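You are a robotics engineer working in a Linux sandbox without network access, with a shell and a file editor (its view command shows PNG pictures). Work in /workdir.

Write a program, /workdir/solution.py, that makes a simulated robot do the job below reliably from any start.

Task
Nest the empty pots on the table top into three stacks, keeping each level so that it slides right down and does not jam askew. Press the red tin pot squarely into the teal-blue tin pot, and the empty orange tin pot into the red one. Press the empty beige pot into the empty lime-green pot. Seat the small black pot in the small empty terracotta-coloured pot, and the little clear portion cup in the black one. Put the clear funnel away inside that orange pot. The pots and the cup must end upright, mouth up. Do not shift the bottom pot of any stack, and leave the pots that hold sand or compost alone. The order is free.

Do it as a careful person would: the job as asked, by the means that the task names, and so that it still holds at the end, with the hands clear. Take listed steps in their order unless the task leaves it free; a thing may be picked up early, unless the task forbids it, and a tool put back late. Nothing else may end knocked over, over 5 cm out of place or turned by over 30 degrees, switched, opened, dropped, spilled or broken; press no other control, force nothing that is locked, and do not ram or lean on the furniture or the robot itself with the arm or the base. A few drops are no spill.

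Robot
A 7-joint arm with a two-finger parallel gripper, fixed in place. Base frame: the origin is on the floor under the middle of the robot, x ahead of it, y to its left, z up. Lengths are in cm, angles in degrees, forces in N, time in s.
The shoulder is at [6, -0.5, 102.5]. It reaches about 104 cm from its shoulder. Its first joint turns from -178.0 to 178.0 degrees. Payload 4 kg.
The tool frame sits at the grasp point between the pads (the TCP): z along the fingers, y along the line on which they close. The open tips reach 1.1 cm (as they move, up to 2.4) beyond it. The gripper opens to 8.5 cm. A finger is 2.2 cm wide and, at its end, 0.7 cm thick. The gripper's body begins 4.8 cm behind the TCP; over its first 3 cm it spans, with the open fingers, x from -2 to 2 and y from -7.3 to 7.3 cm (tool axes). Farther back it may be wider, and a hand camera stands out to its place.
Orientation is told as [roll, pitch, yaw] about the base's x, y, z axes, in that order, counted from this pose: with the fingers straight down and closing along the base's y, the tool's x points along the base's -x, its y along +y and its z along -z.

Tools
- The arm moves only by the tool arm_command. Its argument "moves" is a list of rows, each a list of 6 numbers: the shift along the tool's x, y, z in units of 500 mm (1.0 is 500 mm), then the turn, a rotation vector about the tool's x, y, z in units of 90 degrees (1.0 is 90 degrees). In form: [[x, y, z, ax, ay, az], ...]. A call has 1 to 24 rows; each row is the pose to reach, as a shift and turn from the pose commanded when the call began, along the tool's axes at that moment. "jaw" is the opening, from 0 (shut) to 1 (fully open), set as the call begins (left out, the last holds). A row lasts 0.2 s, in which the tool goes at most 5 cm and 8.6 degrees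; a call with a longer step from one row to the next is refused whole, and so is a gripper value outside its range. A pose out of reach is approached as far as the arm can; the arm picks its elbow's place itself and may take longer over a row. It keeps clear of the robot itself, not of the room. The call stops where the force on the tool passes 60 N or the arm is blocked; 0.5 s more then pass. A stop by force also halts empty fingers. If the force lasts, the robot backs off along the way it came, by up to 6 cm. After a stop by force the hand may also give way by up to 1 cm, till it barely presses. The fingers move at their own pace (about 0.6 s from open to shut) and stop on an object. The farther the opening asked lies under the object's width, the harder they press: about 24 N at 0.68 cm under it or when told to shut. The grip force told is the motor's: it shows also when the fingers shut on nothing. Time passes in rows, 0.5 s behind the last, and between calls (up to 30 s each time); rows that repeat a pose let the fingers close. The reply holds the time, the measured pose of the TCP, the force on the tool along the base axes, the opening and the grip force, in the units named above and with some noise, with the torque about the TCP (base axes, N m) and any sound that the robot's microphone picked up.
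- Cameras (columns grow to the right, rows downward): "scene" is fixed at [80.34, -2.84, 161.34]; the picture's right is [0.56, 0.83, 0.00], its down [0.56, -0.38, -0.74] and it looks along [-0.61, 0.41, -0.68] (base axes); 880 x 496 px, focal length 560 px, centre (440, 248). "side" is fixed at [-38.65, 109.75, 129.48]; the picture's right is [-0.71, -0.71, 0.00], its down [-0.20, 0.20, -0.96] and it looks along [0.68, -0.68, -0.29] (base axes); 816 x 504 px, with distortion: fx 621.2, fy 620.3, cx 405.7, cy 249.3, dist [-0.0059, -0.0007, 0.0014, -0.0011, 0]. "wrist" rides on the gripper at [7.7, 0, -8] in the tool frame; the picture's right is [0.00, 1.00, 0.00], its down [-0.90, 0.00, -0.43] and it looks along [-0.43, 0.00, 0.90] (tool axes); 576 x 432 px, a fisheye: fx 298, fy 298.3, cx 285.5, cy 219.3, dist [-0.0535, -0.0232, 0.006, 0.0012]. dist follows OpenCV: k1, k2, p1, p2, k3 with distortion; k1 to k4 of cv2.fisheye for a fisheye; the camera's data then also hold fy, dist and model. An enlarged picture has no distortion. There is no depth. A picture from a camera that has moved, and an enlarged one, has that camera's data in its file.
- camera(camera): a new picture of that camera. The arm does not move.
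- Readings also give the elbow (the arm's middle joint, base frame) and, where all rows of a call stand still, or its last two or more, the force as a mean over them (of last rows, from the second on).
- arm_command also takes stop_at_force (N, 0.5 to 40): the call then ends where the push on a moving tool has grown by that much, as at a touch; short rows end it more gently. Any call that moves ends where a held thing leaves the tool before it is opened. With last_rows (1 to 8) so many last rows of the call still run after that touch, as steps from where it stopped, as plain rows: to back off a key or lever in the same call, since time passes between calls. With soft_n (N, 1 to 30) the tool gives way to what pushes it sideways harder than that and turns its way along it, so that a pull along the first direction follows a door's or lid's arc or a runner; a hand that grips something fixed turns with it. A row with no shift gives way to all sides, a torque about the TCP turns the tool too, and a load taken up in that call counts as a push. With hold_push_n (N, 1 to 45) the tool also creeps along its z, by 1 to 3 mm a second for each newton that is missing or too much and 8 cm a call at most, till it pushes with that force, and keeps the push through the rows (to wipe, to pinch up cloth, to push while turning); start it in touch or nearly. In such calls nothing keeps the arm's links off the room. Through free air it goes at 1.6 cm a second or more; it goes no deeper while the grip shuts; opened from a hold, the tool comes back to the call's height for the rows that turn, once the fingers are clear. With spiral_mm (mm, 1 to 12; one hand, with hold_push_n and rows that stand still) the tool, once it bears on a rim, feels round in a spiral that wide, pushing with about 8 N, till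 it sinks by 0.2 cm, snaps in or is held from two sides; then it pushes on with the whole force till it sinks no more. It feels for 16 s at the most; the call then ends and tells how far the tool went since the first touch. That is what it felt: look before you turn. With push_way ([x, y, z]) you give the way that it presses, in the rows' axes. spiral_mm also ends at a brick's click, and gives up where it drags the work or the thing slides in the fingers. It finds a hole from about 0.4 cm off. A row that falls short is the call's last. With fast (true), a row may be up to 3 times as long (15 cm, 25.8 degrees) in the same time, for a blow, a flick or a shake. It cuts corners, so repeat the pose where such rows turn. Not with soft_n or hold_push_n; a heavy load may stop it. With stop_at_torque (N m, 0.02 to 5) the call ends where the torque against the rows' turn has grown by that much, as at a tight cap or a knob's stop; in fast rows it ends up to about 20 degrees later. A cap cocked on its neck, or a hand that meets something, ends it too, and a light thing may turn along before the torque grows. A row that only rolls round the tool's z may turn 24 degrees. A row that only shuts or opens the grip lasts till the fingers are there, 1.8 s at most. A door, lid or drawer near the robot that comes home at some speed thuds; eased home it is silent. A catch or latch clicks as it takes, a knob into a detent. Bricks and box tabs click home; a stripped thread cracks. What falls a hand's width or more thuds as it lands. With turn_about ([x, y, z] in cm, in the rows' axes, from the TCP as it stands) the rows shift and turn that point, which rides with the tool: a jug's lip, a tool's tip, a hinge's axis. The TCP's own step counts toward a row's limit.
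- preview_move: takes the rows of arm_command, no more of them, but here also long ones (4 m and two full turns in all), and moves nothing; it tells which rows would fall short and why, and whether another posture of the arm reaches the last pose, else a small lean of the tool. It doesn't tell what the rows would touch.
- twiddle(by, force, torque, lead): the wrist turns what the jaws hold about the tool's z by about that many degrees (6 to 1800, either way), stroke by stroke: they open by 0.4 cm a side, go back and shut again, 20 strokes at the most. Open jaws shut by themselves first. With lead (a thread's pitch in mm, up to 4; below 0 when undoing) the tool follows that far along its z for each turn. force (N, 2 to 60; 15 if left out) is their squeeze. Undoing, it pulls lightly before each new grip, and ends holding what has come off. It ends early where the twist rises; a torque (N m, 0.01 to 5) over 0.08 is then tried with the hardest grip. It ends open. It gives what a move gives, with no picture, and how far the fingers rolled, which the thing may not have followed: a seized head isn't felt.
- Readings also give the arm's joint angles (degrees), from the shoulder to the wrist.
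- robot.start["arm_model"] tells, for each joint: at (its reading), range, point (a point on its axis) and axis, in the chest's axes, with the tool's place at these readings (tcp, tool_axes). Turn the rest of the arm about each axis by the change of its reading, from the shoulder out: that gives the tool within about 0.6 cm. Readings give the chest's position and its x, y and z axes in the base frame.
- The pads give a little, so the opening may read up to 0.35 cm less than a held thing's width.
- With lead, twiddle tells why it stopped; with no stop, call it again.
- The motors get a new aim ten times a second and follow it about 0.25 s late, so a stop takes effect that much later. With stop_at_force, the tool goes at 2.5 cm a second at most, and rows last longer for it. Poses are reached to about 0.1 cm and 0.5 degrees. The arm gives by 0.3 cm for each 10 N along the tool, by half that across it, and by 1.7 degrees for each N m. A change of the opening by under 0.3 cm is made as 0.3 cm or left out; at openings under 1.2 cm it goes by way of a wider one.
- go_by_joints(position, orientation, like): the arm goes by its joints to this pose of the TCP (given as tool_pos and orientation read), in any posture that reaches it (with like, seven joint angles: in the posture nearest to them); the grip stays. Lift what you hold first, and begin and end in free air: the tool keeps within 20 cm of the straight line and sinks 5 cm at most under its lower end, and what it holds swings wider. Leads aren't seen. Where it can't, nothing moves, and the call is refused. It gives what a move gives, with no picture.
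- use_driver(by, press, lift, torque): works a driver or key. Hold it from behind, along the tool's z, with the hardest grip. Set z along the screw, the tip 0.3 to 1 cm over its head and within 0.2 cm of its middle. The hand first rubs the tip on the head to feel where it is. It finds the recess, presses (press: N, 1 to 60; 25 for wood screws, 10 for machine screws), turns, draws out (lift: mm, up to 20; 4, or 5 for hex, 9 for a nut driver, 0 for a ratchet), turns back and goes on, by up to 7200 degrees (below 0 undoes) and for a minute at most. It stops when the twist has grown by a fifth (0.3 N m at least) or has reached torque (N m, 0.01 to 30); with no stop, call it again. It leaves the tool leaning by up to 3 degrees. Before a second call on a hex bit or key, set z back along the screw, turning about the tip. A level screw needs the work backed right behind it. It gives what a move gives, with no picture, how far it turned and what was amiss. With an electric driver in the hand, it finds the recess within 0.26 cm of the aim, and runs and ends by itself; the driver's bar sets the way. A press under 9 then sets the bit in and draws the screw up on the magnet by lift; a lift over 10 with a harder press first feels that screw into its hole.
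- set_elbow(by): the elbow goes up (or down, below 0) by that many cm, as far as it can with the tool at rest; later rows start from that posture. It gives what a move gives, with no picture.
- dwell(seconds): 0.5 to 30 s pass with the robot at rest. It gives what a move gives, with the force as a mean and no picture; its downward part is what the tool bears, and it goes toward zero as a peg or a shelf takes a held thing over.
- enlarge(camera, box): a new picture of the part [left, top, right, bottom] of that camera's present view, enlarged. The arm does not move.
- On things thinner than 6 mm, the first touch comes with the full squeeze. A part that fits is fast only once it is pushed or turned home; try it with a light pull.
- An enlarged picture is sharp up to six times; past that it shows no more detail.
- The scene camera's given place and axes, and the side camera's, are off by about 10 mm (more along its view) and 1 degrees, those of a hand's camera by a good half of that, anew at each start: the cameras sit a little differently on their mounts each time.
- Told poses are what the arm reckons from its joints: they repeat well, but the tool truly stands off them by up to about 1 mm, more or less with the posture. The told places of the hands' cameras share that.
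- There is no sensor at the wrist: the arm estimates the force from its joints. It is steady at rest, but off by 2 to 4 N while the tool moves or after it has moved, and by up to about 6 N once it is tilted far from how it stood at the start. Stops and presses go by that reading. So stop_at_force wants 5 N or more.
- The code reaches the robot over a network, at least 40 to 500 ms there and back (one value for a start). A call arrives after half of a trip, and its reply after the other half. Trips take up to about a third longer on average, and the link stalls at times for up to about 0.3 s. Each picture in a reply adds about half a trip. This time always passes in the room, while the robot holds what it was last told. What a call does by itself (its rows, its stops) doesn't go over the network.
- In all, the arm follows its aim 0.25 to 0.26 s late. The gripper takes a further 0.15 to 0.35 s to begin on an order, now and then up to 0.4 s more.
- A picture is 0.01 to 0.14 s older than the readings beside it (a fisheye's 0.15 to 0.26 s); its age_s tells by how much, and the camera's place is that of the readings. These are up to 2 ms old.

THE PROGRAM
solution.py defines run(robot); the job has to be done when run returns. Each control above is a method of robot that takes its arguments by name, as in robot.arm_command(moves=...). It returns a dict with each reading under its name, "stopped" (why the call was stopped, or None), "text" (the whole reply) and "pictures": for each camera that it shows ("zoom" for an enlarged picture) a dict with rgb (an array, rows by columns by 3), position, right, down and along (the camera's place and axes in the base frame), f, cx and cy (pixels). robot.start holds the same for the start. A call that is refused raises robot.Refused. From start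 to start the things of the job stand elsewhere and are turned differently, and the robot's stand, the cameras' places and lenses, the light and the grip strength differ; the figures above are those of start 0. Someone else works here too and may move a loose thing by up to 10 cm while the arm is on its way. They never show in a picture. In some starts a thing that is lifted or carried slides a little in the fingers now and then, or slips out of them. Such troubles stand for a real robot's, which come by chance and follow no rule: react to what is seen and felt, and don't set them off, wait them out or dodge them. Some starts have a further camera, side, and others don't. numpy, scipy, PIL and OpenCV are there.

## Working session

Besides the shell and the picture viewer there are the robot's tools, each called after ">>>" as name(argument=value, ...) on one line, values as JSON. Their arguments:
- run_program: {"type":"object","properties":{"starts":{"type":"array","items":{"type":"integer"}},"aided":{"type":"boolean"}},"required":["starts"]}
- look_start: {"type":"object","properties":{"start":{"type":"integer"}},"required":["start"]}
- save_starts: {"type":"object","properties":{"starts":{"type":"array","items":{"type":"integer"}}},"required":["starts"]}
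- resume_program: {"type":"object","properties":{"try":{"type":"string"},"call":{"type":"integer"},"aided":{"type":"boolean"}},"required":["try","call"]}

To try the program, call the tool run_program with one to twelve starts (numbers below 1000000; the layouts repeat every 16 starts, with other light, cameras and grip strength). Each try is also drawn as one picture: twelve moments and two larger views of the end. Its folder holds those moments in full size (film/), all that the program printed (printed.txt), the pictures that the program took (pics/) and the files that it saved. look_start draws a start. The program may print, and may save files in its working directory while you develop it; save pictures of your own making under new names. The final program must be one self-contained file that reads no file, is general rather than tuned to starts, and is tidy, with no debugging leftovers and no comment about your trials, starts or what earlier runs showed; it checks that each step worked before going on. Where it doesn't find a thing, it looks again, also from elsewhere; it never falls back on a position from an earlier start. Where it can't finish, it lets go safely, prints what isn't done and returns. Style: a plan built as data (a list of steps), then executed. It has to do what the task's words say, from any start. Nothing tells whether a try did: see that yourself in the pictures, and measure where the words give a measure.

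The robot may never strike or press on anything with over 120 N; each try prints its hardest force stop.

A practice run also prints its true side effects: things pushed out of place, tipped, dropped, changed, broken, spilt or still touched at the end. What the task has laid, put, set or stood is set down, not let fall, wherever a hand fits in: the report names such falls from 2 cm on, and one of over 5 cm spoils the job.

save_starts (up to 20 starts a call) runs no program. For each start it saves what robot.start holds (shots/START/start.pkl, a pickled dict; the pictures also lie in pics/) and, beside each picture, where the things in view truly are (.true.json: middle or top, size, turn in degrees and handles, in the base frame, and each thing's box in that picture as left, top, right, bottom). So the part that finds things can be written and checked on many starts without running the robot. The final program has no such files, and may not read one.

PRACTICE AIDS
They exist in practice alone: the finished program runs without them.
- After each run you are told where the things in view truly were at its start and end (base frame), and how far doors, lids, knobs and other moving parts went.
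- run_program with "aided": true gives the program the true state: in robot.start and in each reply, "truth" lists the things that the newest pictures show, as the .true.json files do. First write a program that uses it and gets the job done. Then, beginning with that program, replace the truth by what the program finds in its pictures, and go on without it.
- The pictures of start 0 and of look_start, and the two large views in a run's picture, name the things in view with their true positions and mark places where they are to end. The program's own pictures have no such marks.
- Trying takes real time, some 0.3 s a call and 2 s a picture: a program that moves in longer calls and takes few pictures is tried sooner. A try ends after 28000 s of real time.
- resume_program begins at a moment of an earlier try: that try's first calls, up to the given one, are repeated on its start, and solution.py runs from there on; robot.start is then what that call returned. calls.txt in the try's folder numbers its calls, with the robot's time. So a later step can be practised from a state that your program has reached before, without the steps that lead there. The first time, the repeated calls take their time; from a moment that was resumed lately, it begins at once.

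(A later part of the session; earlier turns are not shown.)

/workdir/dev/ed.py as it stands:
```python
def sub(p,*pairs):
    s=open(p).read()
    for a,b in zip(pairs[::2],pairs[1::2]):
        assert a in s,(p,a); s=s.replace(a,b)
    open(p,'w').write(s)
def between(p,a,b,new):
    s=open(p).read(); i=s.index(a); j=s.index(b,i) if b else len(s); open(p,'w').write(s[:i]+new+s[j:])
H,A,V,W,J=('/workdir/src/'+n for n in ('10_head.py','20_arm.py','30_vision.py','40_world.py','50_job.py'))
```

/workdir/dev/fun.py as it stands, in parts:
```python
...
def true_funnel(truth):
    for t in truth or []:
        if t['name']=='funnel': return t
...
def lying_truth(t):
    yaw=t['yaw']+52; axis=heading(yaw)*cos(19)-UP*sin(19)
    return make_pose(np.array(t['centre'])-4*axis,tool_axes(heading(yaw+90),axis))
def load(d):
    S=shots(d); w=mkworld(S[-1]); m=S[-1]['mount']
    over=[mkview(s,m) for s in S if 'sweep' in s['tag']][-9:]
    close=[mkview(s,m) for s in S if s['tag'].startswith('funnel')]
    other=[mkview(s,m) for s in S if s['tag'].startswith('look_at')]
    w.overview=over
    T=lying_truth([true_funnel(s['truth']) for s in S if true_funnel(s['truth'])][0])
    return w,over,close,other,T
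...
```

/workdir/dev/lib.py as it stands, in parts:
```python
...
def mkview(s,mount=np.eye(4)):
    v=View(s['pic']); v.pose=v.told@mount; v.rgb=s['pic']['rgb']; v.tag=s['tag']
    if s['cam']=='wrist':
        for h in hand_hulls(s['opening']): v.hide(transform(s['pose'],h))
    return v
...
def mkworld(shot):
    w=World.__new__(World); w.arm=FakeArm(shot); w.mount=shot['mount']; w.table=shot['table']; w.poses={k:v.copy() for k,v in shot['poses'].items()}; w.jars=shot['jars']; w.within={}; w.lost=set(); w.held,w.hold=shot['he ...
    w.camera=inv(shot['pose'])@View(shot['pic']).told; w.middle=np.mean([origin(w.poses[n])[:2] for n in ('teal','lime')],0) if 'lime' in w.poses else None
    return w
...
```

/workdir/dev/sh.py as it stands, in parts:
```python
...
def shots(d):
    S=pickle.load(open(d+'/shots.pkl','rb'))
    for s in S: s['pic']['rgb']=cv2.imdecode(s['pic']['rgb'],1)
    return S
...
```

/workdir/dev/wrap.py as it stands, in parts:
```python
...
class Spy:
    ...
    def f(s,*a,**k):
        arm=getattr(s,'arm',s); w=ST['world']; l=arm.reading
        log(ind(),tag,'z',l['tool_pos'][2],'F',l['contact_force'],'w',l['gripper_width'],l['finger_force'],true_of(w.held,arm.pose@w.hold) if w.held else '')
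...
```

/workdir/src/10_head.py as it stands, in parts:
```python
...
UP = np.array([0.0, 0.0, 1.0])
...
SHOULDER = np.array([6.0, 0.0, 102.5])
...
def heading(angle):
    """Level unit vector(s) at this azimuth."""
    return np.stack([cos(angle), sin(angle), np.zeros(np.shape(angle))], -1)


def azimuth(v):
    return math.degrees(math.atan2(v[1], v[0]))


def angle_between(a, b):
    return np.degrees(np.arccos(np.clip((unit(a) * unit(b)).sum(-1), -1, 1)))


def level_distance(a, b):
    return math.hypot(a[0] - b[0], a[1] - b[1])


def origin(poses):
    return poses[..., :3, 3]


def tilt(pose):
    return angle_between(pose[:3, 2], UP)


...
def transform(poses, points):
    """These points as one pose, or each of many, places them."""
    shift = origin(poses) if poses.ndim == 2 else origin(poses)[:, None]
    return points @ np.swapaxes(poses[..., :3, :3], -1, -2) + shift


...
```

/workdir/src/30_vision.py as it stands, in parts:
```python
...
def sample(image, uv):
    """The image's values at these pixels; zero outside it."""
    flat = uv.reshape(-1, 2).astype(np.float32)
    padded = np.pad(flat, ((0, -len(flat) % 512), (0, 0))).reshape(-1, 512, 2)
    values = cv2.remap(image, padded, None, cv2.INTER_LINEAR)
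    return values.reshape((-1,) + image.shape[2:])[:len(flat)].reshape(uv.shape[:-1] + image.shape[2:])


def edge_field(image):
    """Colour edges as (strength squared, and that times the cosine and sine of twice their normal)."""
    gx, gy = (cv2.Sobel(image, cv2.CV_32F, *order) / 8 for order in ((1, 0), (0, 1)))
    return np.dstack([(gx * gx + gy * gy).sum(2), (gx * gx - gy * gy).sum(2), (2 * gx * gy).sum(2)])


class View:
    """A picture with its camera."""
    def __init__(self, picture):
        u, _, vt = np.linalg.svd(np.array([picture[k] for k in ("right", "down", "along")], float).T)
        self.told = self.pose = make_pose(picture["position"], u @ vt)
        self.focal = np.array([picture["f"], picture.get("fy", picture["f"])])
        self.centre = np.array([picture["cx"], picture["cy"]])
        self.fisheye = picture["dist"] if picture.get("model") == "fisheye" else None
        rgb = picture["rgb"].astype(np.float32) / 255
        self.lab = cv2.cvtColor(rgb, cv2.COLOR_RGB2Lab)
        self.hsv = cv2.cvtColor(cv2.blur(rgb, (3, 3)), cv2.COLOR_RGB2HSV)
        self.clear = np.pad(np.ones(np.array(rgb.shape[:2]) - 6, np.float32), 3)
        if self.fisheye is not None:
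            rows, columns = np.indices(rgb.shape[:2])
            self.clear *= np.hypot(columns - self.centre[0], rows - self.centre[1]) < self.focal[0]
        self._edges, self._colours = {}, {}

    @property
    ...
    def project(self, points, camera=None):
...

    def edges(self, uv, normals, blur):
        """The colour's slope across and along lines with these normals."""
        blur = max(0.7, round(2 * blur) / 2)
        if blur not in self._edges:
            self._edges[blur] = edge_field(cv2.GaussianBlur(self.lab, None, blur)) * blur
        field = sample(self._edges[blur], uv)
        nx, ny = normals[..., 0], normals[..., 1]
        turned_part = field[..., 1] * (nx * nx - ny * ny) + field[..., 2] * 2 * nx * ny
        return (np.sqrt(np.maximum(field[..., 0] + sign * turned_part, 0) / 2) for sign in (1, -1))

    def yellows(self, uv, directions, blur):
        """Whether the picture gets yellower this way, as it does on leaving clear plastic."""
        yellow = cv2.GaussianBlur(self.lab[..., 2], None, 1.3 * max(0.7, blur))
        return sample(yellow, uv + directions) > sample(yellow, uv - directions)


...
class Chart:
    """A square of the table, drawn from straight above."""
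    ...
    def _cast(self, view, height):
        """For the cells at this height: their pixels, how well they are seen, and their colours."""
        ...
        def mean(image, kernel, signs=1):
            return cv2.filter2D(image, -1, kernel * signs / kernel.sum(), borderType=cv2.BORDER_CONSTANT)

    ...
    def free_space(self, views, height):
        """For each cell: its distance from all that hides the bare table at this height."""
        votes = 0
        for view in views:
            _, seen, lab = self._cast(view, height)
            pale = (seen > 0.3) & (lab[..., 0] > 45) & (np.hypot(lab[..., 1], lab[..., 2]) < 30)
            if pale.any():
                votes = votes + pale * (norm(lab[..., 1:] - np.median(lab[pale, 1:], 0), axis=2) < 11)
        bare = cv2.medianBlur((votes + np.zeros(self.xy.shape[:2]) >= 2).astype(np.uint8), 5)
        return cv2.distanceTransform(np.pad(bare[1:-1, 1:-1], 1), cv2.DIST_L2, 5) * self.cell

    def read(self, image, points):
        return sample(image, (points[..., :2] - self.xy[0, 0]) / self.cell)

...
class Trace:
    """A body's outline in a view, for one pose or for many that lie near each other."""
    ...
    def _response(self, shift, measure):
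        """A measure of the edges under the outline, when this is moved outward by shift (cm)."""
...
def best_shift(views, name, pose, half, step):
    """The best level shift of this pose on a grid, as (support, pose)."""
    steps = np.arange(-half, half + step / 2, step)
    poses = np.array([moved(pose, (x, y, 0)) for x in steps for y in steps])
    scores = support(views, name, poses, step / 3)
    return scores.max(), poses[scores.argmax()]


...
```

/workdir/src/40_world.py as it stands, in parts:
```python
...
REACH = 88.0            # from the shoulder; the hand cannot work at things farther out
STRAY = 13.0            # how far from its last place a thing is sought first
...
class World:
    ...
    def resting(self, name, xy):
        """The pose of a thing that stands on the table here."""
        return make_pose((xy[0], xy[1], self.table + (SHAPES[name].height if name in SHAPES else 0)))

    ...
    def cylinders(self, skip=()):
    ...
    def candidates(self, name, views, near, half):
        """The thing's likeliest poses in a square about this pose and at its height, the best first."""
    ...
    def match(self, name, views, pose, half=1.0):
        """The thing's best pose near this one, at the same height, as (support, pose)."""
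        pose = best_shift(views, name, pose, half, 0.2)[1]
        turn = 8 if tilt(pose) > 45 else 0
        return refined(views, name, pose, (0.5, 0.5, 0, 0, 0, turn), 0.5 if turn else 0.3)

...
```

View /workdir/v/a.png

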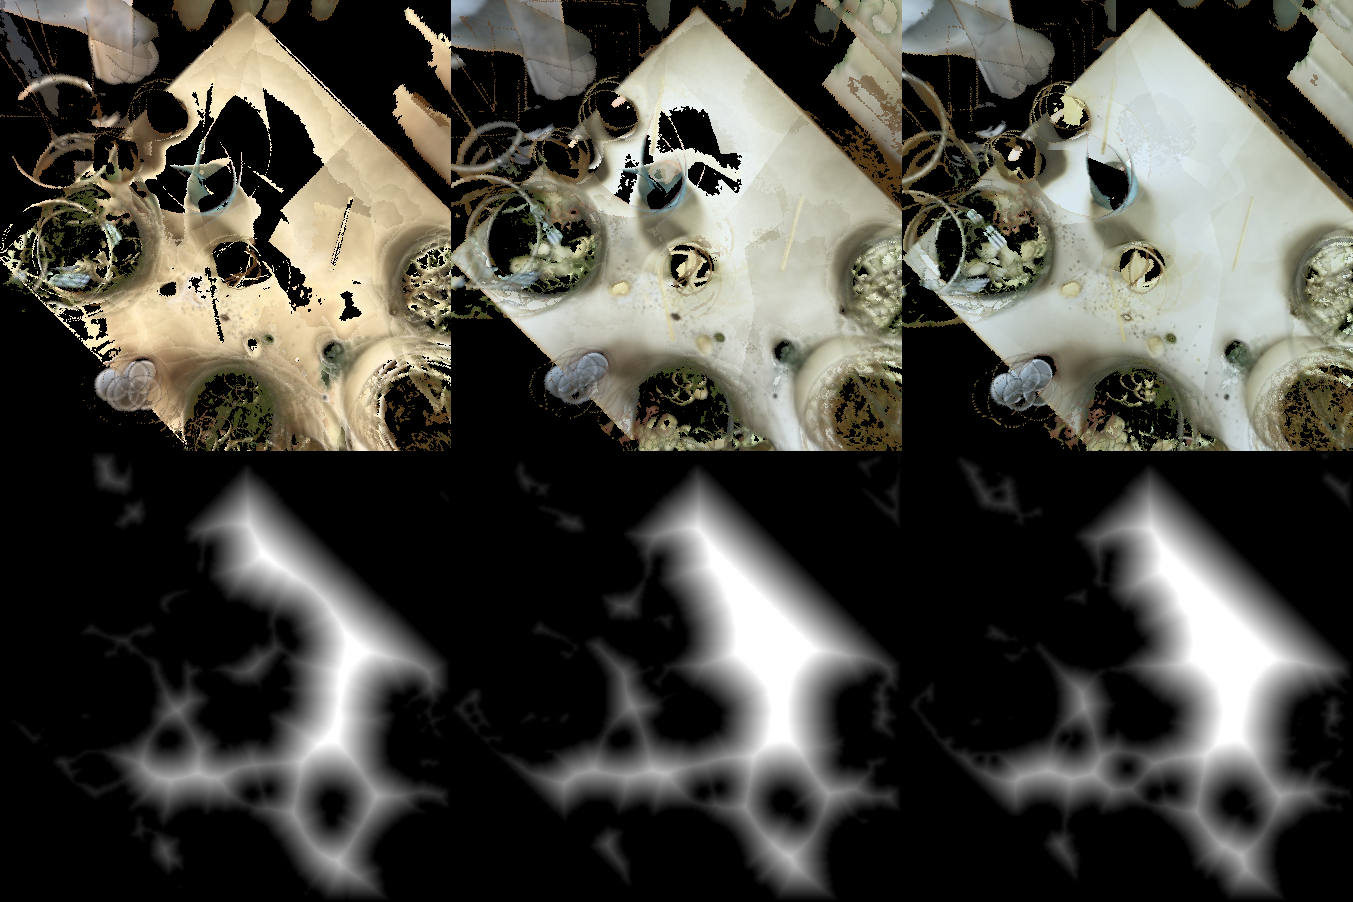

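```bash
cd /workdir && cat > dev/s3.py <<'E'
exec(open('/workdir/dev/fun.py').read())
rows=[]
for d in sorted(glob.glob('runs/026*')):
    S=shots(d); m=S[-1]['mount']
    g=[i for i,s in enumerate(S) if 'right_funnel' in s['tag'] and 'sweep' in s['tag']][:9]
    w=mkworld(S[g[-1]]); views=[mkview(S[i],m) for i in g]
    chart=Chart(w.middle,45,0.3)
    tot=0;wt=0
    for v in views:
        uv,seen,lab=chart._cast(v,w.table)
        pale = (seen > 0.3) & (lab[..., 0] > 45)
        b=lab[...,2]
        tot=tot+pale*np.minimum(cv2.morphologyEx(b,cv2.MORPH_TOPHAT,np.ones((5,5))),8); wt=wt+pale
    st=tot/(wt+.5)
    rows.append(cv2.resize(np.dstack([np.clip(st*40,0,255),np.clip(st*40,0,255),(st>3)*255]).astype(np.uint8),(450,450)))
cv2.imwrite('v/a.png',np.vstack([np.hstack(rows[:3]),np.hstack(rows[3:])]))
E
python3 dev/s3.py
cat > dev/s2.py <<'E'
exec(open('/workdir/dev/fun.py').read())
_y={}
def yellows(self,uv,directions,blur):
    k=max(0.7,round(2*blur)/2)
    if ('y',k) not in self._edges: self._edges['y',k]=cv2.GaussianBlur(self.lab[...,2],None,1.3*k)
    y=self._edges['y',k]
    return sample(y, uv + directions) > sample(y, uv - directions)
View.yellows=yellows
for d in ['runs/026_start34','runs/026_start45','runs/024_start37','runs/024_start42']:
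    S=shots(d); m=S[-1]['mount']
    idx=[i for i,s in enumerate(S) if 'sweep' in s['tag'] and true_funnel(s['truth']) and true_funnel(s['truth'])['tilt']>160]
    allsw=[i for i,s in enumerate(S) if 'sweep' in s['tag']]
    groups=[]; 
    for i in allsw:
        if groups and groups[-1][-1]==i-1 and len(groups[-1])<9: groups[-1].append(i)
        else: groups.append([i])
    for g in [g for g in groups if set(g)&set(idx)][:2]:
        w=mkworld(S[g[-1]]); views=[mkview(S[i],m) for i in g]
        T=np.array(true_funnel(S[[i for i in g if i in idx][0]]['truth'])['centre'])
        t=time.time(); fits=[]
        for x in np.arange(-48,49,6):
          for y in np.arange(-48,49,6):
            c=w.middle+(x,y)
            if level_distance(c,SHOULDER)>REACH or any(level_distance(c,q)<q[2]-1 for q in w.cylinders(skip={'funnel'})): continue
            fits.append(best_shift(views,'funnel',w.resting('funnel',c),3,0.4))
        fits.sort(key=lambda f:-f[0])
        print(d[-11:],g[0],round(time.time()-t),[(round(float(f[0]),3),'*' if level_distance(origin(f[1]),T)<1.5 else '') for f in fits[:6]],w.match('funnel',views,w.resting('funnel',T))[0])
E
python3 dev/s2.py
```

```text
026_start34 65 29 [(0.162, ''), (0.149, ''), (0.141, ''), (0.13, ''), (0.125, ''), (0.123, '')] 0.13781927853650927
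026_start34 90 26 [(0.174, ''), (0.155, ''), (0.135, ''), (0.122, '*'), (0.12, ''), (0.116, '')] 0.13218088932446492
026_start45 63 26 [(0.159, '*'), (0.157, ''), (0.155, ''), (0.143, '*'), (0.122, ''), (0.119, '')] 0.1611729547937163
026_start45 86 19 [(0.168, '*'), (0.134, ''), (0.132, '*'), (0.131, '*'), (0.13, ''), (0.124, '')] 0.15990827246914463
024_start37 80 23 [(0.156, ''), (0.123, ''), (0.122, ''), (0.106, ''), (0.106, ''), (0.105, '')] 0.06736618847018032
024_start37 111 24 [(0.162, ''), (0.128, ''), (0.127, ''), (0.119, ''), (0.114, ''), (0.111, '')] 0.07570834985802209
024_start42 85 22 [(0.145, ''), (0.122, ''), (0.108, ''), (0.107, ''), (0.107, ''), (0.106, '')] 0.06442512301369178
024_start42 116 23 [(0.141, ''), (0.125, ''), (0.12, ''), (0.116, ''), (0.115, ''), (0.109, '')] 0.07273230837954223
```

View /workdir/v/a.png

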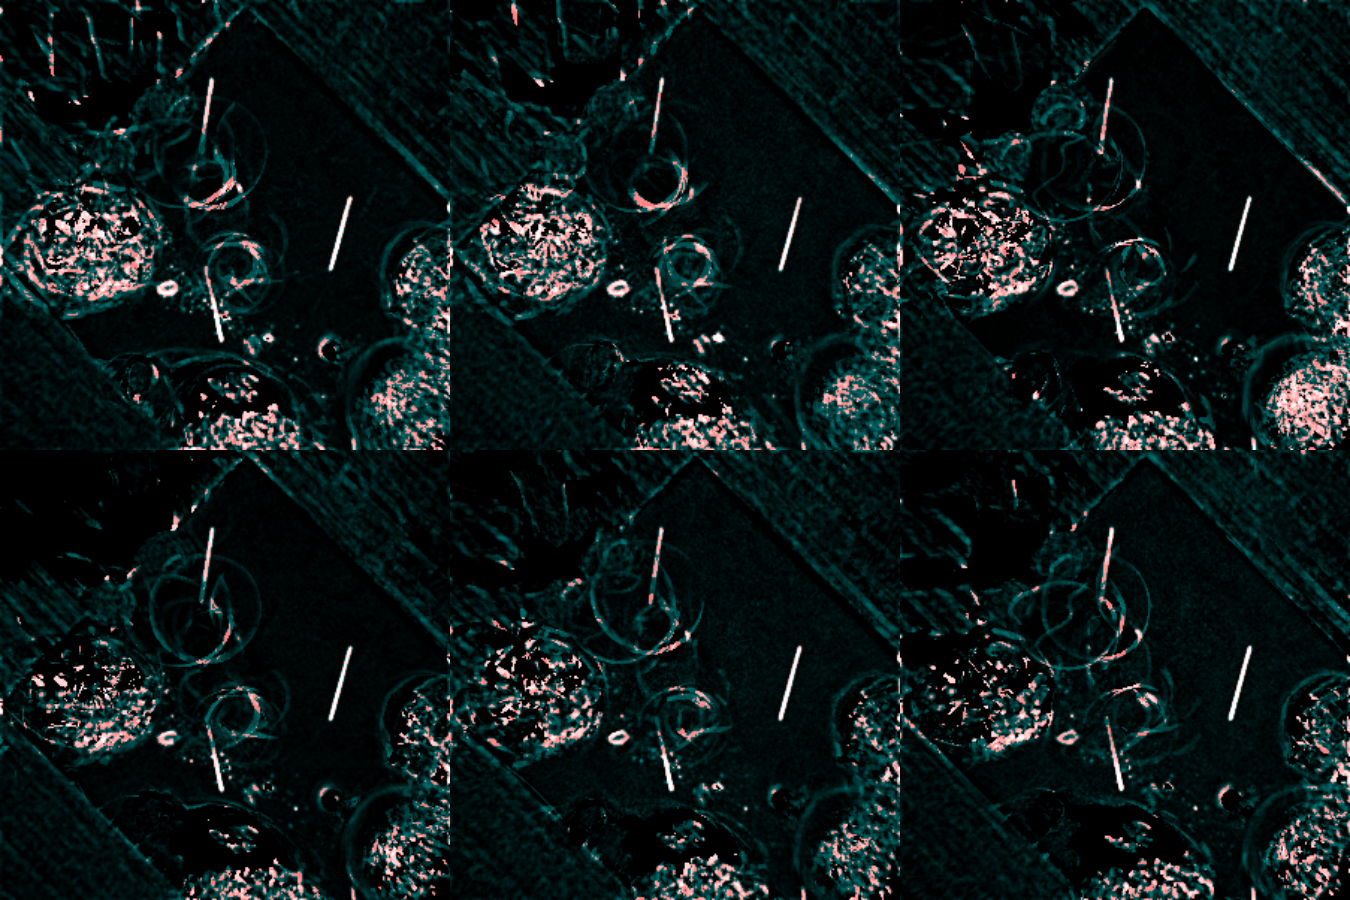

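```bash
cd /workdir && cat > dev/s4.py <<'E'
exec(open('/workdir/dev/fun.py').read())
for d in sorted(glob.glob('runs/026*'))+['runs/024_start37','runs/024_start42']:
    S=shots(d); m=S[-1]['mount']; w=mkworld(S[-1]); n=0
    for i,s in enumerate(S):
        t=true_funnel(s['truth'])
        if not t or t['tilt']<160 or 'sweep' in s['tag'] or s['held'][0]: continue
        v=mkview(s,m); c=np.array(t['centre'])
        if norm(v.eye-c)>30 or c[2]>90: continue
        sc,p=w.match('funnel',[v],w.resting('funnel',c),0.6)
        ring=c*[1,1,0]+w.table*UP+4.5*heading(np.arange(0,360,10))
        L=np.median(sample(v.lab[...,0],v.project(ring)))
        print(d[-11:],i,f"az {azimuth(v.eye-c):5.0f} off {angle_between(v.eye-c,UP):3.0f} L {L:3.0f} sc {sc:.2f} vis {Trace(v,'funnel',p,.05).visible.sum()}",s['tag'][-30:]); n+=1
        if n>7: break
E
python3 dev/s4.py
```

```text
026_start34 61 az   156 off  52 L  85 sc 0.12 vis 62 funnel/inspect:funnel/look_at:
026_start34 62 az   -91 off  54 L 100 sc 0.00 vis 1 funnel/inspect:funnel/look_at:
026_start34 63 az   -33 off  51 L  99 sc 0.10 vis 25 funnel/inspect:funnel/look_at:
026_start34 64 az    95 off  38 L 100 sc 0.02 vis 6 funnel/inspect:funnel/look_at:
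026_start34 74 az   -57 off  44 L  86 sc 0.09 vis 49 funnel/inspect:funnel/look_at:
026_start34 75 az   171 off  56 L  95 sc 0.10 vis 32 funnel/inspect:funnel/look_at:
026_start34 76 az   120 off  48 L  86 sc 0.08 vis 57 funnel/inspect:funnel/look_at:
026_start34 77 az  -131 off  50 L 100 sc 0.03 vis 14 funnel/inspect:funnel/look_at:
026_start37 60 az   149 off  50 L  81 sc 0.27 vis 78 funnel/inspect:funnel/look_at:
026_start37 61 az  -122 off  51 L  95 sc 0.04 vis 71 funnel/inspect:funnel/look_at:
026_start37 62 az  -103 off  23 L  87 sc 0.03 vis 58 grasp:funnel/hover_over:funnel
026_start37 63 az   -92 off  51 L  91 sc 0.07 vis 74 funnel/inspect:funnel/look_at:
026_start37 64 az   148 off  51 L  78 sc 0.27 vis 78 funnel/inspect:funnel/look_at:
026_start37 65 az  -174 off  23 L  92 sc 0.01 vis 49 grasp:funnel/hover_over:funnel
026_start39 58 az   120 off  48 L  60 sc 0.31 vis 78 funnel/inspect:funnel/look_at:
026_start39 59 az   -85 off  51 L  73 sc 0.16 vis 78 funnel/inspect:funnel/look_at:
026_start39 60 az   -96 off  22 L  91 sc 0.09 vis 58 grasp:funnel/hover_over:funnel
026_start39 61 az   -88 off  50 L  72 sc 0.12 vis 78 funnel/inspect:funnel/look_at:
026_start39 62 az   150 off  37 L  79 sc 0.23 vis 78 funnel/inspect:funnel/look_at:
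026_start39 63 az   154 off  22 L  87 sc 0.12 vis 58 grasp:funnel/hover_over:funnel
026_start44 58 az   120 off  48 L  57 sc 0.31 vis 78 funnel/inspect:funnel/look_at:
026_start44 59 az   -87 off  51 L  72 sc 0.14 vis 78 funnel/inspect:funnel/look_at:
026_start44 60 az   -90 off  23 L  82 sc 0.09 vis 58 grasp:funnel/hover_over:funnel
026_start44 61 az   -90 off  49 L  79 sc 0.14 vis 78 funnel/inspect:funnel/look_at:
026_start44 62 az   121 off  50 L  50 sc 0.31 vis 74 funnel/inspect:funnel/look_at:
026_start44 63 az   123 off  23 L  77 sc 0.13 vis 58 grasp:funnel/hover_over:funnel
026_start45 59 az   118 off  42 L  77 sc 0.25 vis 78 funnel/inspect:funnel/look_at:
026_start45 60 az   -94 off  46 L  88 sc 0.07 vis 68 funnel/inspect:funnel/look_at:
026_start45 61 az     8 off  36 L  94 sc 0.24 vis 78 funnel/inspect:funnel/look_at:
026_start45 62 az  -126 off  47 L  98 sc 0.04 vis 38 funnel/inspect:funnel/look_at:
026_start45 72 az    29 off  38 L   0 sc 0.00 vis 0 funnel/inspect:funnel/look_at:
026_start45 76 az  -146 off  45 L   0 sc 0.00 vis 0 funnel/inspect:funnel/look_at:
026_start45 79 az     0 off  43 L   0 sc 0.00 vis 0 funnel/inspect:funnel/look_at:
026_start45 82 az   -26 off  47 L  69 sc 0.24 vis 78 funnel/inspect:funnel/look_at:
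026_start46 60 az   119 off  50 L  62 sc 0.32 vis 78 funnel/inspect:funnel/look_at:
026_start46 61 az   -88 off  51 L  77 sc 0.11 vis 78 funnel/inspect:funnel/look_at:
026_start46 62 az   -90 off  24 L  83 sc 0.10 vis 58 grasp:funnel/hover_over:funnel
026_start46 63 az   -90 off  51 L  77 sc 0.10 vis 78 funnel/inspect:funnel/look_at:
026_start46 64 az   121 off  51 L  59 sc 0.32 vis 78 funnel/inspect:funnel/look_at:
026_start46 65 az   121 off  23 L  84 sc 0.13 vis 58 grasp:funnel/hover_over:funnel
024_start37 59 az   117 off  41 L  78 sc 0.23 vis 78 y_out:funnel/standing/look_at:
024_start37 60 az    -3 off  44 L  82 sc 0.15 vis 78 y_out:funnel/standing/look_at:
024_start37 61 az   -82 off  43 L  72 sc 0.18 vis 78 y_out:funnel/standing/look_at:
024_start37 62 az  -161 off  41 L  70 sc 0.00 vis 0 y_out:funnel/standing/look_at:
024_start37 63 az    77 off  41 L  91 sc 0.13 vis 76 y_out:funnel/standing/look_at:
024_start37 64 az   -42 off  53 L  83 sc 0.29 vis 73 y_out:funnel/standing/look_at:
024_start37 65 az   -42 off  53 L  84 sc 0.31 vis 67 funnel/inspect:funnel/look_at:
024_start37 66 az   103 off  30 L  83 sc 0.10 vis 55 funnel/inspect:funnel/look_at:
024_start42 58 az   115 off  38 L  83 sc 0.23 vis 78 y_out:funnel/standing/look_at:
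024_start42 59 az   -73 off  44 L  69 sc 0.22 vis 78 y_out:funnel/standing/look_at:
024_start42 60 az    -2 off  43 L  81 sc 0.21 vis 78 y_out:funnel/standing/look_at:
024_start42 61 az  -112 off  41 L  90 sc 0.04 vis 72 y_out:funnel/standing/look_at:
024_start42 62 az    74 off  40 L  81 sc 0.26 vis 78 y_out:funnel/standing/look_at:
024_start42 63 az   161 off  37 L  84 sc 0.18 vis 78 y_out:funnel/standing/look_at:
024_start42 64 az   116 off  38 L  72 sc 0.24 vis 78 funnel/inspect:funnel/look_at:
024_start42 65 az   -73 off  43 L  68 sc 0.22 vis 78 funnel/inspect:funnel/look_at:
```

```bash
cd /workdir && python3 - <<'E'
exec(open('dev/ed.py').read())
sub(V,'''        self._edges, self._colours = {}, {}
''','''        self._blurred, self._colours = {}, {}
''','''    def edges(self, uv, normals, blur):
        """The colour's slope across and along lines with these normals."""
        blur = max(0.7, round(2 * blur) / 2)
        if blur not in self._edges:
            self._edges[blur] = edge_field(cv2.GaussianBlur(self.lab, None, blur)) * blur
        field = sample(self._edges[blur], uv)
''','''    def blurred(self, blur):
        """The picture's edge field and its yellowness, at about this blur (pixels)."""
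        blur = max(0.7, round(2 * blur) / 2)
        if blur not in self._blurred:
            self._blurred[blur] = (edge_field(cv2.GaussianBlur(self.lab, None, blur)) * blur,
                                   cv2.GaussianBlur(self.lab[..., 2], None, 1.3 * blur))
        return self._blurred[blur]

    def edges(self, uv, normals, blur):
        """The colour's slope across and along lines with these normals."""
        field = sample(self.blurred(blur)[0], uv)
''','''        yellow = cv2.GaussianBlur(self.lab[..., 2], None, 1.3 * max(0.7, blur))
''','''        yellow = self.blurred(blur)[1]
''','''        """For each cell: its distance from all that hides the bare table at this height."""
        votes = 0
        for view in views:
            _, seen, lab = self._cast(view, height)
            pale = (seen > 0.3) & (lab[..., 0] > 45) & (np.hypot(lab[..., 1], lab[..., 2]) < 30)
            if pale.any():
                votes = votes + pale * (norm(lab[..., 1:] - np.median(lab[pale, 1:], 0), axis=2) < 11)
        bare = cv2.medianBlur((votes + np.zeros(self.xy.shape[:2]) >= 2).astype(np.uint8), 5)
''','''        """For each cell: its distance from all that hides the bare table, thin sticks included."""
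        votes, streaks = np.zeros((2,) + self.xy.shape[:2])
        for view in views:
            _, seen, lab = self._cast(view, height)
            bright = (seen > 0.3) & (lab[..., 0] > 45)
            pale = bright & (np.hypot(lab[..., 1], lab[..., 2]) < 30)
            if pale.any():
                votes += pale * (norm(lab[..., 1:] - np.median(lab[pale, 1:], 0), axis=2) < 11)
            streak = cv2.morphologyEx(lab[..., 2], cv2.MORPH_TOPHAT, np.ones((5, 5)))
            streaks += bright * (np.minimum(streak, 8) - 4)
        bare = cv2.medianBlur((votes >= 2).astype(np.uint8), 5) * (streaks <= 0)
''')
E
cat > dev/s5.py <<'E'
exec(open('/workdir/dev/fun.py').read())
import pickle
# groups of funnel inspect views
G=[]
for d in sorted(glob.glob('runs/026*'))+['runs/024_start37','runs/024_start42']:
    S=shots(d); cur=None
    for i,s in enumerate(S):
        if 'inspect:funnel' in s['tag'] or 'standing/look_at' in s['tag']:
            p=s['poses'].get('funnel')
            if cur and cur['idx'][-1]==i-1 and len(cur['idx'])<4 and p is not None and np.allclose(p,cur['near']): cur['idx'].append(i)
            elif p is not None:
                cur=dict(d=d,idx=[i],near=p); G.append(cur)
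    for g in G:
        if g['d']==d:
            ts=[true_funnel(S[j]['truth']) for j in range(g['idx'][0],min(len(S),g['idx'][0]+14))]; ts=[t for t in ts if t]
            g['truth']=ts[0] if ts else None; g['shots']=[S[j] for j in g['idx']]
G=[g for g in G if g['truth'] and len(g['idx'])>1]
pickle.dump(G,open('/tmp/G.pkl','wb'))
for g in G: print(g['d'][-11:],g['idx'],round(level_distance(origin(g['near']),g['truth']['centre']),1),g['truth']['tilt'],end=' | ')
E
python3 dev/s5.py
```

```text
026_start34 [46, 47] 3.1 71 | 026_start34 [58, 59] 3.6 71 | 026_start34 [61, 62, 63, 64] 1.4 171 | 026_start34 [74, 75, 76, 77] 6.1 171 | 026_start34 [78, 79, 80, 81] 4.7 171 | 026_start34 [82, 83, 84] 28.1 171 | 026_start34 [86, 87, 88, 89] 1.4 171 | 026_start34 [100, 101, 102, 103] 4.7 171 | 026_start34 [104, 105, 106, 107] 0.8 171 | 026_start34 [109, 110, 111, 112] 1.4 171 | 026_start34 [122, 123, 124, 125] 43.9 171 | 026_start34 [127, 128, 129, 130] 4.9 171 | 026_start34 [132, 133, 134, 135] 1.4 171 | 026_start34 [145, 146, 147, 148] 30.0 171 | 026_start34 [149, 150, 151, 152] 27.9 171 | 026_start34 [153, 154, 155, 156] 6.4 171 | 026_start34 [158, 159, 160, 161] 1.4 171 | 026_start34 [171, 172, 173, 174] 4.3 171 | 026_start34 [175, 176] 41.8 171 | 026_start34 [177, 178, 179, 180] 28.6 171 | 026_start34 [182, 183, 184, 185] 1.4 171 | 026_start34 [196, 197, 198, 199] 28.8 171 | 026_start34 [200, 201, 202, 203] 57.5 171 | 026_start34 [205, 206, 207, 208] 1.4 171 | 026_start34 [218, 219, 220, 221] 27.9 171 | 026_start34 [222, 223, 224, 225] 30.0 171 | 026_start34 [226, 227, 228, 229] 6.3 171 | 026_start34 [231, 232, 233, 234] 1.4 171 | 026_start34 [244, 245, 246, 247] 4.3 171 | 026_start34 [248, 249] 42.0 171 | 026_start34 [250, 251, 252, 253] 28.8 171 | 026_start37 [48, 49] 3.0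 71 | 026_start37 [60, 61] 0.2 180 | 026_start37 [63, 64] 0.2 180 | 026_start39 [46, 47] 3.5 71 | 026_start39 [58, 59] 1.3 180 | 026_start39 [61, 62] 0.1 180 | 026_start44 [46, 47] 3.0 71 | 026_start44 [58, 59] 1.0 180 | 026_start44 [61, 62] 0.1 180 | 026_start45 [47, 48] 3.5 71 | 026_start45 [59, 60, 61, 62] 2.2 180 | 026_start45 [72, 73, 74, 75] 25.5 180 | 026_start45 [77, 78, 79, 80] 36.7 180 | 026_start45 [82, 83, 84, 85] 2.2 180 | 026_start45 [95, 96, 97, 98] 50.5 180 | 026_start45 [99, 100, 101, 102] 50.4 180 | 026_start45 [103, 104, 105, 106] 29.6 180 | 026_start45 [108, 109, 110, 111] 2.2 180 | 026_start45 [121, 122, 123, 124] 51.7 180 | 026_start45 [125, 126, 127, 128] 53.3 180 | 026_start45 [129, 130, 131, 132] 51.3 180 | 026_start45 [134, 135, 136, 137] 2.2 180 | 026_start45 [147, 148, 149, 150] 25.2 180 | 026_start45 [154, 155, 156, 157] 2.2 180 | 026_start45 [167, 168, 169, 170] 50.4 180 | 026_start45 [171, 172, 173, 174] 50.5 180 | 026_start45 [175, 176, 177, 178] 29.6 180 | 026_start45 [180, 181, 182, 183] 2.2 180 | 026_start45 [193, 194, 195, 196] 51.8 180 | 026_start45 [197, 198, 199, 200] 53.3 180 | 026_start45 [201, 202, 203, 204] 51.6 180 | 026_start45 [206, 207, 208, 209] 2.2 180 | 026_start45 [219, 220, 221, 222] 24.2 180 | 026_start45 [224, 225, 226, 227] 26.6 180 | 026_start45 [229, 230, 231, 232] 2.2 180 | 026_start45 [242, 243, 244, 245] 30.1 180 | 026_start45 [246, 247, 248, 249] 50.4 180 | 026_start45 [250, 251, 252, 253] 34.8 180 | 026_start46 [48, 49] 3.4 71 | 026_start46 [60, 61] 0.6 180 | 026_start46 [63, 64] 0.1 180 | 024_start37 [56, 57] 3.2 71 | 024_start37 [59, 60, 61, 62] 0.3 180 | 024_start37 [63, 64, 65, 66] 0.3 180 | 024_start37 [68, 69, 70] 0.1 180 | 024_start37 [71, 72, 73] 19.5 180 | 024_start37 [74, 75, 76] 35.1 180 | 024_start37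 [77, 78, 79] 29.5 180 | 024_start37 [89, 90, 91] 31.5 180 | 024_start37 [92, 93, 94] 41.0 180 | 024_start37 [95, 96, 97] 28.2 180 | 024_start37 [99, 100, 101] 28.2 180 | 024_start37 [102, 103, 104] 31.5 180 | 024_start37 [105, 106, 107] 41.0 180 | 024_start37 [108, 109, 110] 28.2 180 | 024_start37 [120, 121, 122] 28.6 180 | 024_start37 [123, 124, 125] 31.3 180 | 024_start37 [126, 127, 128] 40.7 180 | 024_start37 [130, 131, 132] 40.7 180 | 024_start37 [133, 134, 135] 28.6 180 | 024_start37 [136, 137, 138] 31.3 180 | 024_start37 [139, 140, 141] 40.7 180 | 024_start37 [151, 152, 153] 28.1 180 | 024_start37 [154, 155, 156] 28.3 180 | 024_start37 [157, 158, 159] 35.1 180 | 024_start37 [161, 162, 163] 35.1 180 | 024_start37 [164, 165, 166] 28.1 180 | 024_start37 [167, 168, 169] 28.3 180 | 024_start37 [170, 171, 172] 35.1 180 | 024_start37 [182, 183, 184] 29.7 180 | 024_start37 [185, 186, 187] 28.6 180 | 024_start37 [188, 189, 190] 2.9 180 | 024_start37 [192, 193, 194] 2.9 180 | 024_start37 [195, 196, 197] 29.7 180 | 024_start37 [198, 199, 200] 28.6 180 | 024_start37 [201, 202, 203] 2.9 180 | 024_start37 [213, 214, 215] 31.5 180 | 024_start37 [216, 217, 218] 35.1 180 | 024_start37 [219, 220, 221] 2.9 180 | 024_start37 [223, 224, 225] 2.9 180 | 024_start37 [226, 227, 228] 31.5 180 | 024_start37 [229, 230, 231] 35.1 180 | 024_start37 [232, 233, 234] 2.9 180 | 024_start37 [244, 245, 246] 31.8 180 | 024_start37 [247, 248, 249] 40.7 180 | 024_start37 [250, 251, 252] 26.3 180 | 024_start37 [254, 255, 256] 26.3 180 | 024_start37 [257, 258, 259] 31.8 180 | 024_start37 [260, 261, 262] 40.7 180 | 024_start37 [263, 264, 265] 26.3 180 | 024_start37 [275, 276, 277] 2.9 180 | 024_start37 [278, 279, 280] 31.5 180 | 024_start37 [281, 282, 283] 29.5 180 | 024_start37 [285, 286, 287] 29.5 180 |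 024_start37 [288, 289, 290] 2.9 180 | 024_start37 [291, 292, 293] 31.5 180 | 024_start37 [294, 295, 296] 29.5 180 | 024_start37 [306, 307, 308] 29.9 180 | 024_start37 [309, 310, 311] 28.6 180 | 024_start37 [312, 313, 314] 40.5 180 | 024_start42 [55, 56] 3.4 71 | 024_start42 [58, 59, 60, 61] 1.5 180 | 024_start42 [62, 63, 64, 65] 1.5 180 | 024_start42 [67, 68] 0.1 180 | 024_start42 [73, 74, 75] 0.2 180 | 024_start42 [76, 77, 78] 19.4 180 | 024_start42 [79, 80, 81] 42.0 180 | 024_start42 [82, 83, 84] 26.2 180 | 024_start42 [94, 95, 96] 41.7 180 | 024_start42 [97, 98, 99] 17.3 180 | 024_start42 [100, 101, 102] 14.4 180 | 024_start42 [104, 105, 106] 14.4 180 | 024_start42 [107, 108, 109] 41.7 180 | 024_start42 [110, 111, 112] 17.3 180 | 024_start42 [113, 114, 115] 14.4 180 | 024_start42 [125, 126, 127] 41.7 180 | 024_start42 [128, 129, 130] 13.4 180 | 024_start42 [131, 132, 133] 24.5 180 | 024_start42 [135, 136, 137] 24.5 180 | 024_start42 [138, 139, 140] 41.7 180 | 024_start42 [141, 142, 143] 13.4 180 | 024_start42 [144, 145, 146] 24.5 180 | 024_start42 [155, 156, 157] 42.0 180 | 024_start42 [158, 159, 160] 14.4 180 | 024_start42 [161, 162, 163] 35.7 180 | 024_start42 [165, 166, 167] 35.7 180 | 024_start42 [168, 169, 170] 42.0 180 | 024_start42 [171, 172, 173] 14.4 180 | 024_start42 [174, 175, 176] 35.7 180 | 024_start42 [186, 187, 188] 13.4 180 | 024_start42 [189, 190, 191] 41.1 180 | 024_start42 [192, 193, 194] 24.5 180 | 024_start42 [196, 197, 198] 24.5 180 | 024_start42 [199, 200, 201] 13.4 180 | 024_start42 [202, 203, 204] 41.1 180 | 024_start42 [205, 206, 207] 24.5 180 | 024_start42 [216, 217, 218] 42.0 180 | 024_start42 [219, 220, 221] 13.4 180 | 024_start42 [222, 223, 224] 35.7 180 | 
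```

```bash
cd /workdir && cat > dev/s6.py <<'E'
exec(open('/workdir/dev/fun.py').read())
import pickle
G=pickle.load(open('/tmp/G.pkl','rb')); seen={}; out=[]
for g in G:
    key=(g['d'],tuple(np.round(origin(g['near'])[:2]/3)))
    seen[key]=seen.get(key,0)+1
    if seen[key]>(3 if level_distance(origin(g['near']),g['truth']['centre'])<3 else 1): continue
    w=mkworld(g['shots'][0]); w.mount=g['shots'][0]['mount']; views=[mkview(s,w.mount) for s in g['shots']]
    t=g['truth']; T=w.resting('funnel',t['centre']) if t['tilt']>160 else lying_truth(t)
    near=origin(g['near']); t0=time.time()
    tiles=[best_shift(views,'funnel',w.resting('funnel',near+(x,y,0)),2.6,0.4) for x in np.arange(-10.4,11,5.2) for y in np.arange(-10.4,11,5.2)]
    tiles.sort(key=lambda f:-f[0]); t1=time.time()-t0
    C=[p for _,p in tiles[:4]]+w.candidates('funnel',views,g['near'],STRAY)[:3]
    fits=[w.match('funnel',views,p) for p in C]
    def stats(p):
        r=[]
        for v in views:
            tr=Trace(v,'funnel',p,.05); a=tr._response(0,lambda across,along:(across-along)/(across+along+1.0))[0]
            r.append((a,tr.visible[0],sample(cv2.blur(v.lab[...,0],(15,15)),tr.uv[0])))
        return r
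    istrue=lambda p: level_distance(transform(p,2.5*UP),transform(T,2.5*UP))<1.5 and abs(tilt(p)-tilt(T))<30
    out.append(dict(name=g['d'][-11:]+' '+str(g['idx'][0]),dist=level_distance(near,t['centre']),tilt=t['tilt'],fits=[(f[0],istrue(f[1]),level_distance(transform(f[1],2.5*UP),transform(T,2.5*UP)),tilt(f[1]),stats(f[1])) for f in fits],t=t1))
pickle.dump(out,open('/tmp/F.pkl','wb'))
E
time python3 dev/s6.py; cat > dev/s7.py <<'E'
import pickle,numpy as np
F=pickle.load(open('/tmp/F.pkl','rb'))
V={'base':lambda st: sum((a*v).sum() for a,v,L in st)/(sum(v.sum() for a,v,L in st)+50),
 'dark':lambda st: sum((a*v*np.clip((100-L)/25,0,1)).sum() for a,v,L in st)/(sum((v*np.clip((100-L)/25,0,1)).sum() for a,v,L in st)+40),
 'best1':lambda st: max((a*v).sum()/(v.sum()+50) for a,v,L in st),
 'best2':lambda st: np.mean(sorted((a*v).sum()/(v.sum()+50) for a,v,L in st)[-2:]),
 'z':lambda st: sum((a*v).sum() for a,v,L in st)/np.sqrt(sum(v.sum() for a,v,L in st)+50)/15}
print(list(V),'tile time',np.mean([f['t'] for f in F]))
neg={k:[] for k in V}
for f in F:
    row=''
    for k,fn in V.items():
        tr=max([fn(x[4]) for x in f['fits'] if x[1]],default=-1); fa=max([fn(x[4]) for x in f['fits'] if x[2]>5],default=0)
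        neg[k].append(fa); row+=f"  {tr:5.2f}/{fa:4.2f}"
    if f['dist']<13: print(f"{f['name']:16s} d{f['dist']:4.1f} t{f['tilt']:3d} n{len(f['fits'][0][4])}",row)
for k in V: print(k,np.round(sorted(neg[k])[::-1][:8],2),len(neg[k]))
E
python3 dev/s7.py
```

```text
['base', 'dark', 'best1', 'best2', 'z'] tile time 1.398971351710233
026_start34 46   d 3.1 t 71 n2    0.17/0.07   0.13/0.08   0.15/0.07   0.10/0.04   0.10/0.05
026_start34 61   d 1.4 t171 n4    0.14/0.06   0.16/0.04   0.12/0.07   0.10/0.05   0.11/0.04
026_start34 74   d 6.1 t171 n4    0.12/0.06   0.13/0.06   0.13/0.08   0.11/0.08   0.12/0.06
026_start34 78   d 4.7 t171 n4    0.14/0.06   0.15/0.06   0.12/0.05   0.10/0.05   0.12/0.04
026_start34 86   d 1.4 t171 n4    0.13/0.08   0.14/0.08   0.12/0.05   0.10/0.05   0.10/0.08
026_start34 104  d 0.8 t171 n4    0.13/0.05   0.13/0.05   0.11/0.07   0.09/0.06   0.10/0.05
026_start34 127  d 4.9 t171 n4    0.11/0.06   0.10/0.06   0.10/0.09   0.09/0.06   0.09/0.06
026_start34 153  d 6.4 t171 n4    0.14/0.08   0.11/0.08   0.14/0.09   0.11/0.06   0.12/0.07
026_start37 48   d 3.0 t 71 n2    0.26/0.07   0.27/0.08   0.23/0.08   0.21/0.04   0.25/0.05
026_start37 60   d 0.2 t180 n2    0.19/0.05   0.22/0.06   0.27/0.06   0.15/0.04   0.18/0.04
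026_start37 63   d 0.2 t180 n2    0.21/0.06   0.25/0.07   0.28/0.08   0.16/0.04   0.19/0.05
026_start39 46   d 3.5 t 71 n2    0.28/0.09   0.30/0.10   0.26/0.08   0.23/0.06   0.27/0.07
026_start39 58   d 1.3 t180 n2    0.29/0.06   0.31/0.06   0.31/0.06   0.23/0.04   0.27/0.05
026_start39 61   d 0.1 t180 n2    0.21/0.08   0.23/0.09   0.24/0.09   0.17/0.06   0.21/0.06
026_start44 46   d 3.0 t 71 n2    0.30/0.09   0.32/0.11   0.27/0.10   0.24/0.06   0.29/0.06
026_start44 58   d 1.0 t180 n2    0.29/0.05   0.31/0.05   0.32/0.07   0.23/0.04   0.28/0.05
026_start44 61   d 0.1 t180 n2    0.25/0.06   0.28/0.06   0.30/0.09   0.20/0.05   0.24/0.05
026_start45 47   d 3.5 t 71 n2    0.26/0.08   0.28/0.08   0.25/0.09   0.21/0.06   0.25/0.06
026_start45 59   d 2.2 t180 n4    0.22/0.07   0.29/0.08   0.27/0.07   0.25/0.05   0.27/0.06
026_start45 82   d 2.2 t180 n4    0.32/0.09   0.36/0.09   0.30/0.06   0.27/0.04   0.37/0.06
026_start45 108  d 2.2 t180 n4    0.24/0.09   0.31/0.10   0.25/0.07   0.25/0.05   0.28/0.05
026_start46 48   d 3.4 t 71 n2    0.30/0.06   0.32/0.07   0.29/0.06   0.24/0.04   0.29/0.05
026_start46 60   d 0.6 t180 n2    0.26/0.07   0.29/0.05   0.33/0.08   0.21/0.05   0.25/0.06
026_start46 63   d 0.1 t180 n2    0.26/0.08   0.29/0.07   0.33/0.09   0.21/0.06   0.25/0.07
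024_start37 56   d 3.2 t 71 n2    0.19/0.08   0.18/0.09   0.17/0.09   0.14/0.05   0.16/0.06
024_start37 59   d 0.3 t180 n4    0.24/0.07   0.25/0.08   0.22/0.04   0.19/0.04   0.27/0.05
024_start37 63   d 0.3 t180 n4   -1.00/0.26  -1.00/0.30  -1.00/0.32  -1.00/0.32  -1.00/0.31
024_start37 68   d 0.1 t180 n3    0.17/0.06   0.20/0.07   0.22/0.08   0.13/0.04   0.16/0.04
024_start37 188  d 2.9 t180 n3   -1.00/0.06  -1.00/0.06  -1.00/0.07  -1.00/0.05  -1.00/0.06
024_start37 192  d 2.9 t180 n3    0.07/0.06   0.07/0.06   0.06/0.06   0.05/0.05   0.07/0.05
024_start37 201  d 2.9 t180 n3    0.07/0.07   0.09/0.07   0.08/0.07   0.05/0.06   0.06/0.06
024_start42 55   d 3.4 t 71 n2    0.19/0.09   0.21/0.10   0.20/0.08   0.16/0.07   0.18/0.08
024_start42 58   d 1.5 t180 n4    0.25/0.08   0.29/0.09   0.25/0.08   0.23/0.05   0.32/0.06
024_start42 62   d 1.5 t180 n4    0.33/0.09   0.35/0.10   0.26/0.07   0.25/0.06   0.42/0.06
024_start42 67   d 0.1 t180 n2    0.26/0.07   0.29/0.08   0.25/0.07   0.21/0.05   0.25/0.05
024_start42 73   d 0.2 t180 n3   -1.00/0.08  -1.00/0.09  -1.00/0.12  -1.00/0.06  -1.00/0.07
base [0.26 0.15 0.15 0.14 0.13 0.13 0.12 0.12] 66
dark [0.3  0.15 0.15 0.15 0.14 0.14 0.14 0.14] 66
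best1 [0.32 0.16 0.15 0.15 0.14 0.13 0.12 0.12] 66
best2 [0.32 0.15 0.13 0.12 0.11 0.08 0.08 0.08] 66
z [0.31 0.15 0.14 0.12 0.12 0.11 0.1  0.09] 66
real	3m27.000s
user	2m8.662s
sys	0m2.267s
```

```bash
cd /workdir && cat > dev/s8.py <<'E'
import pickle,numpy as np
F=pickle.load(open('/tmp/F.pkl','rb'))
for f in F:
    x=sorted([x for x in f['fits'] if x[2]>5],key=lambda x:-x[0])
    if x and x[0][0]>0.095: print(f['name'],len(x[0][4]),[(round(float(y[0]),2),int(y[3]),round(y[2])) for y in x[:3]],[round(float((a*v).sum()/(v.sum()+50)),2) for a,v,L in x[0][4]])
E
python3 dev/s8.py
```

```text
026_start34 82 3 [(0.1, 0, 26), (0.08, 0, 45), (0.08, 109, 33)] [0.05, 0.0, 0.07]
026_start34 122 4 [(0.1, 0, 43), (0.07, 0, 53), (0.07, 0, 53)] [0.0, 0.05, 0.05, 0.02]
026_start34 145 4 [(0.12, 0, 43), (0.12, 0, 25), (0.09, 109, 31)] [0.11, 0.0, 0.0, 0.03]
026_start34 175 2 [(0.13, 0, 56), (0.1, 109, 46), (0.07, 0, 51)] [0.0, 0.13]
026_start34 177 4 [(0.13, 109, 25), (0.08, 0, 30), (0.07, 109, 23)] [0.0, 0.15, 0.02, 0.15]
026_start34 200 4 [(0.12, 0, 60), (0.12, 0, 60), (0.11, 0, 54)] [0.0, 0.12, 0.0, 0.0]
026_start45 72 4 [(0.1, 0, 34), (0.09, 0, 34), (0.08, 0, 41)] [0.0, 0.09, 0.08, 0.02]
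026_start45 77 4 [(0.15, 0, 43), (0.14, 0, 43), (0.13, 0, 38)] [0.04, 0.15, 0.04, 0.1]
026_start45 99 4 [(0.12, 0, 48), (0.09, 0, 59), (0.08, 109, 61)] [0.1, 0.06, 0.07, 0.03]
026_start45 121 4 [(0.1, 0, 56), (0.08, 0, 57), (0.07, 0, 50)] [0.03, 0.03, 0.02, 0.09]
026_start45 125 4 [(0.12, 0, 63), (0.11, 0, 63), (0.1, 0, 42)] [0.07, 0.01, 0.03, 0.05]
024_start37 63 4 [(0.26, 0, 5), (0.26, 0, 5), (0.26, 0, 5)] [0.01, 0.32, 0.31, 0.04]
024_start37 74 3 [(0.11, 0, 39), (0.09, 0, 45), (0.08, 0, 40)] [0.09, 0.02, 0.03]
024_start37 89 3 [(0.15, 0, 42), (0.11, 0, 27), (0.08, 0, 39)] [0.15, 0.0, 0.1]
024_start37 92 3 [(0.1, 0, 47), (0.07, 109, 42), (0.06, 0, 40)] [0.0, 0.11, -0.01]
024_start37 123 3 [(0.14, 0, 42), (0.1, 109, 43), (0.1, 0, 39)] [0.14, 0.01, 0.09]
024_start42 82 3 [(0.11, 0, 37), (0.07, 0, 24), (0.07, 0, 37)] [0.04, 0.04, 0.11]
024_start42 128 3 [(0.11, 0, 25), (0.08, 0, 23), (0.07, 0, 23)] [0.12, 0.0, 0.04]
024_start42 131 3 [(0.1, 109, 15), (0.1, 0, 15), (0.08, 0, 20)] [0.05, 0.1, 0.03]
```

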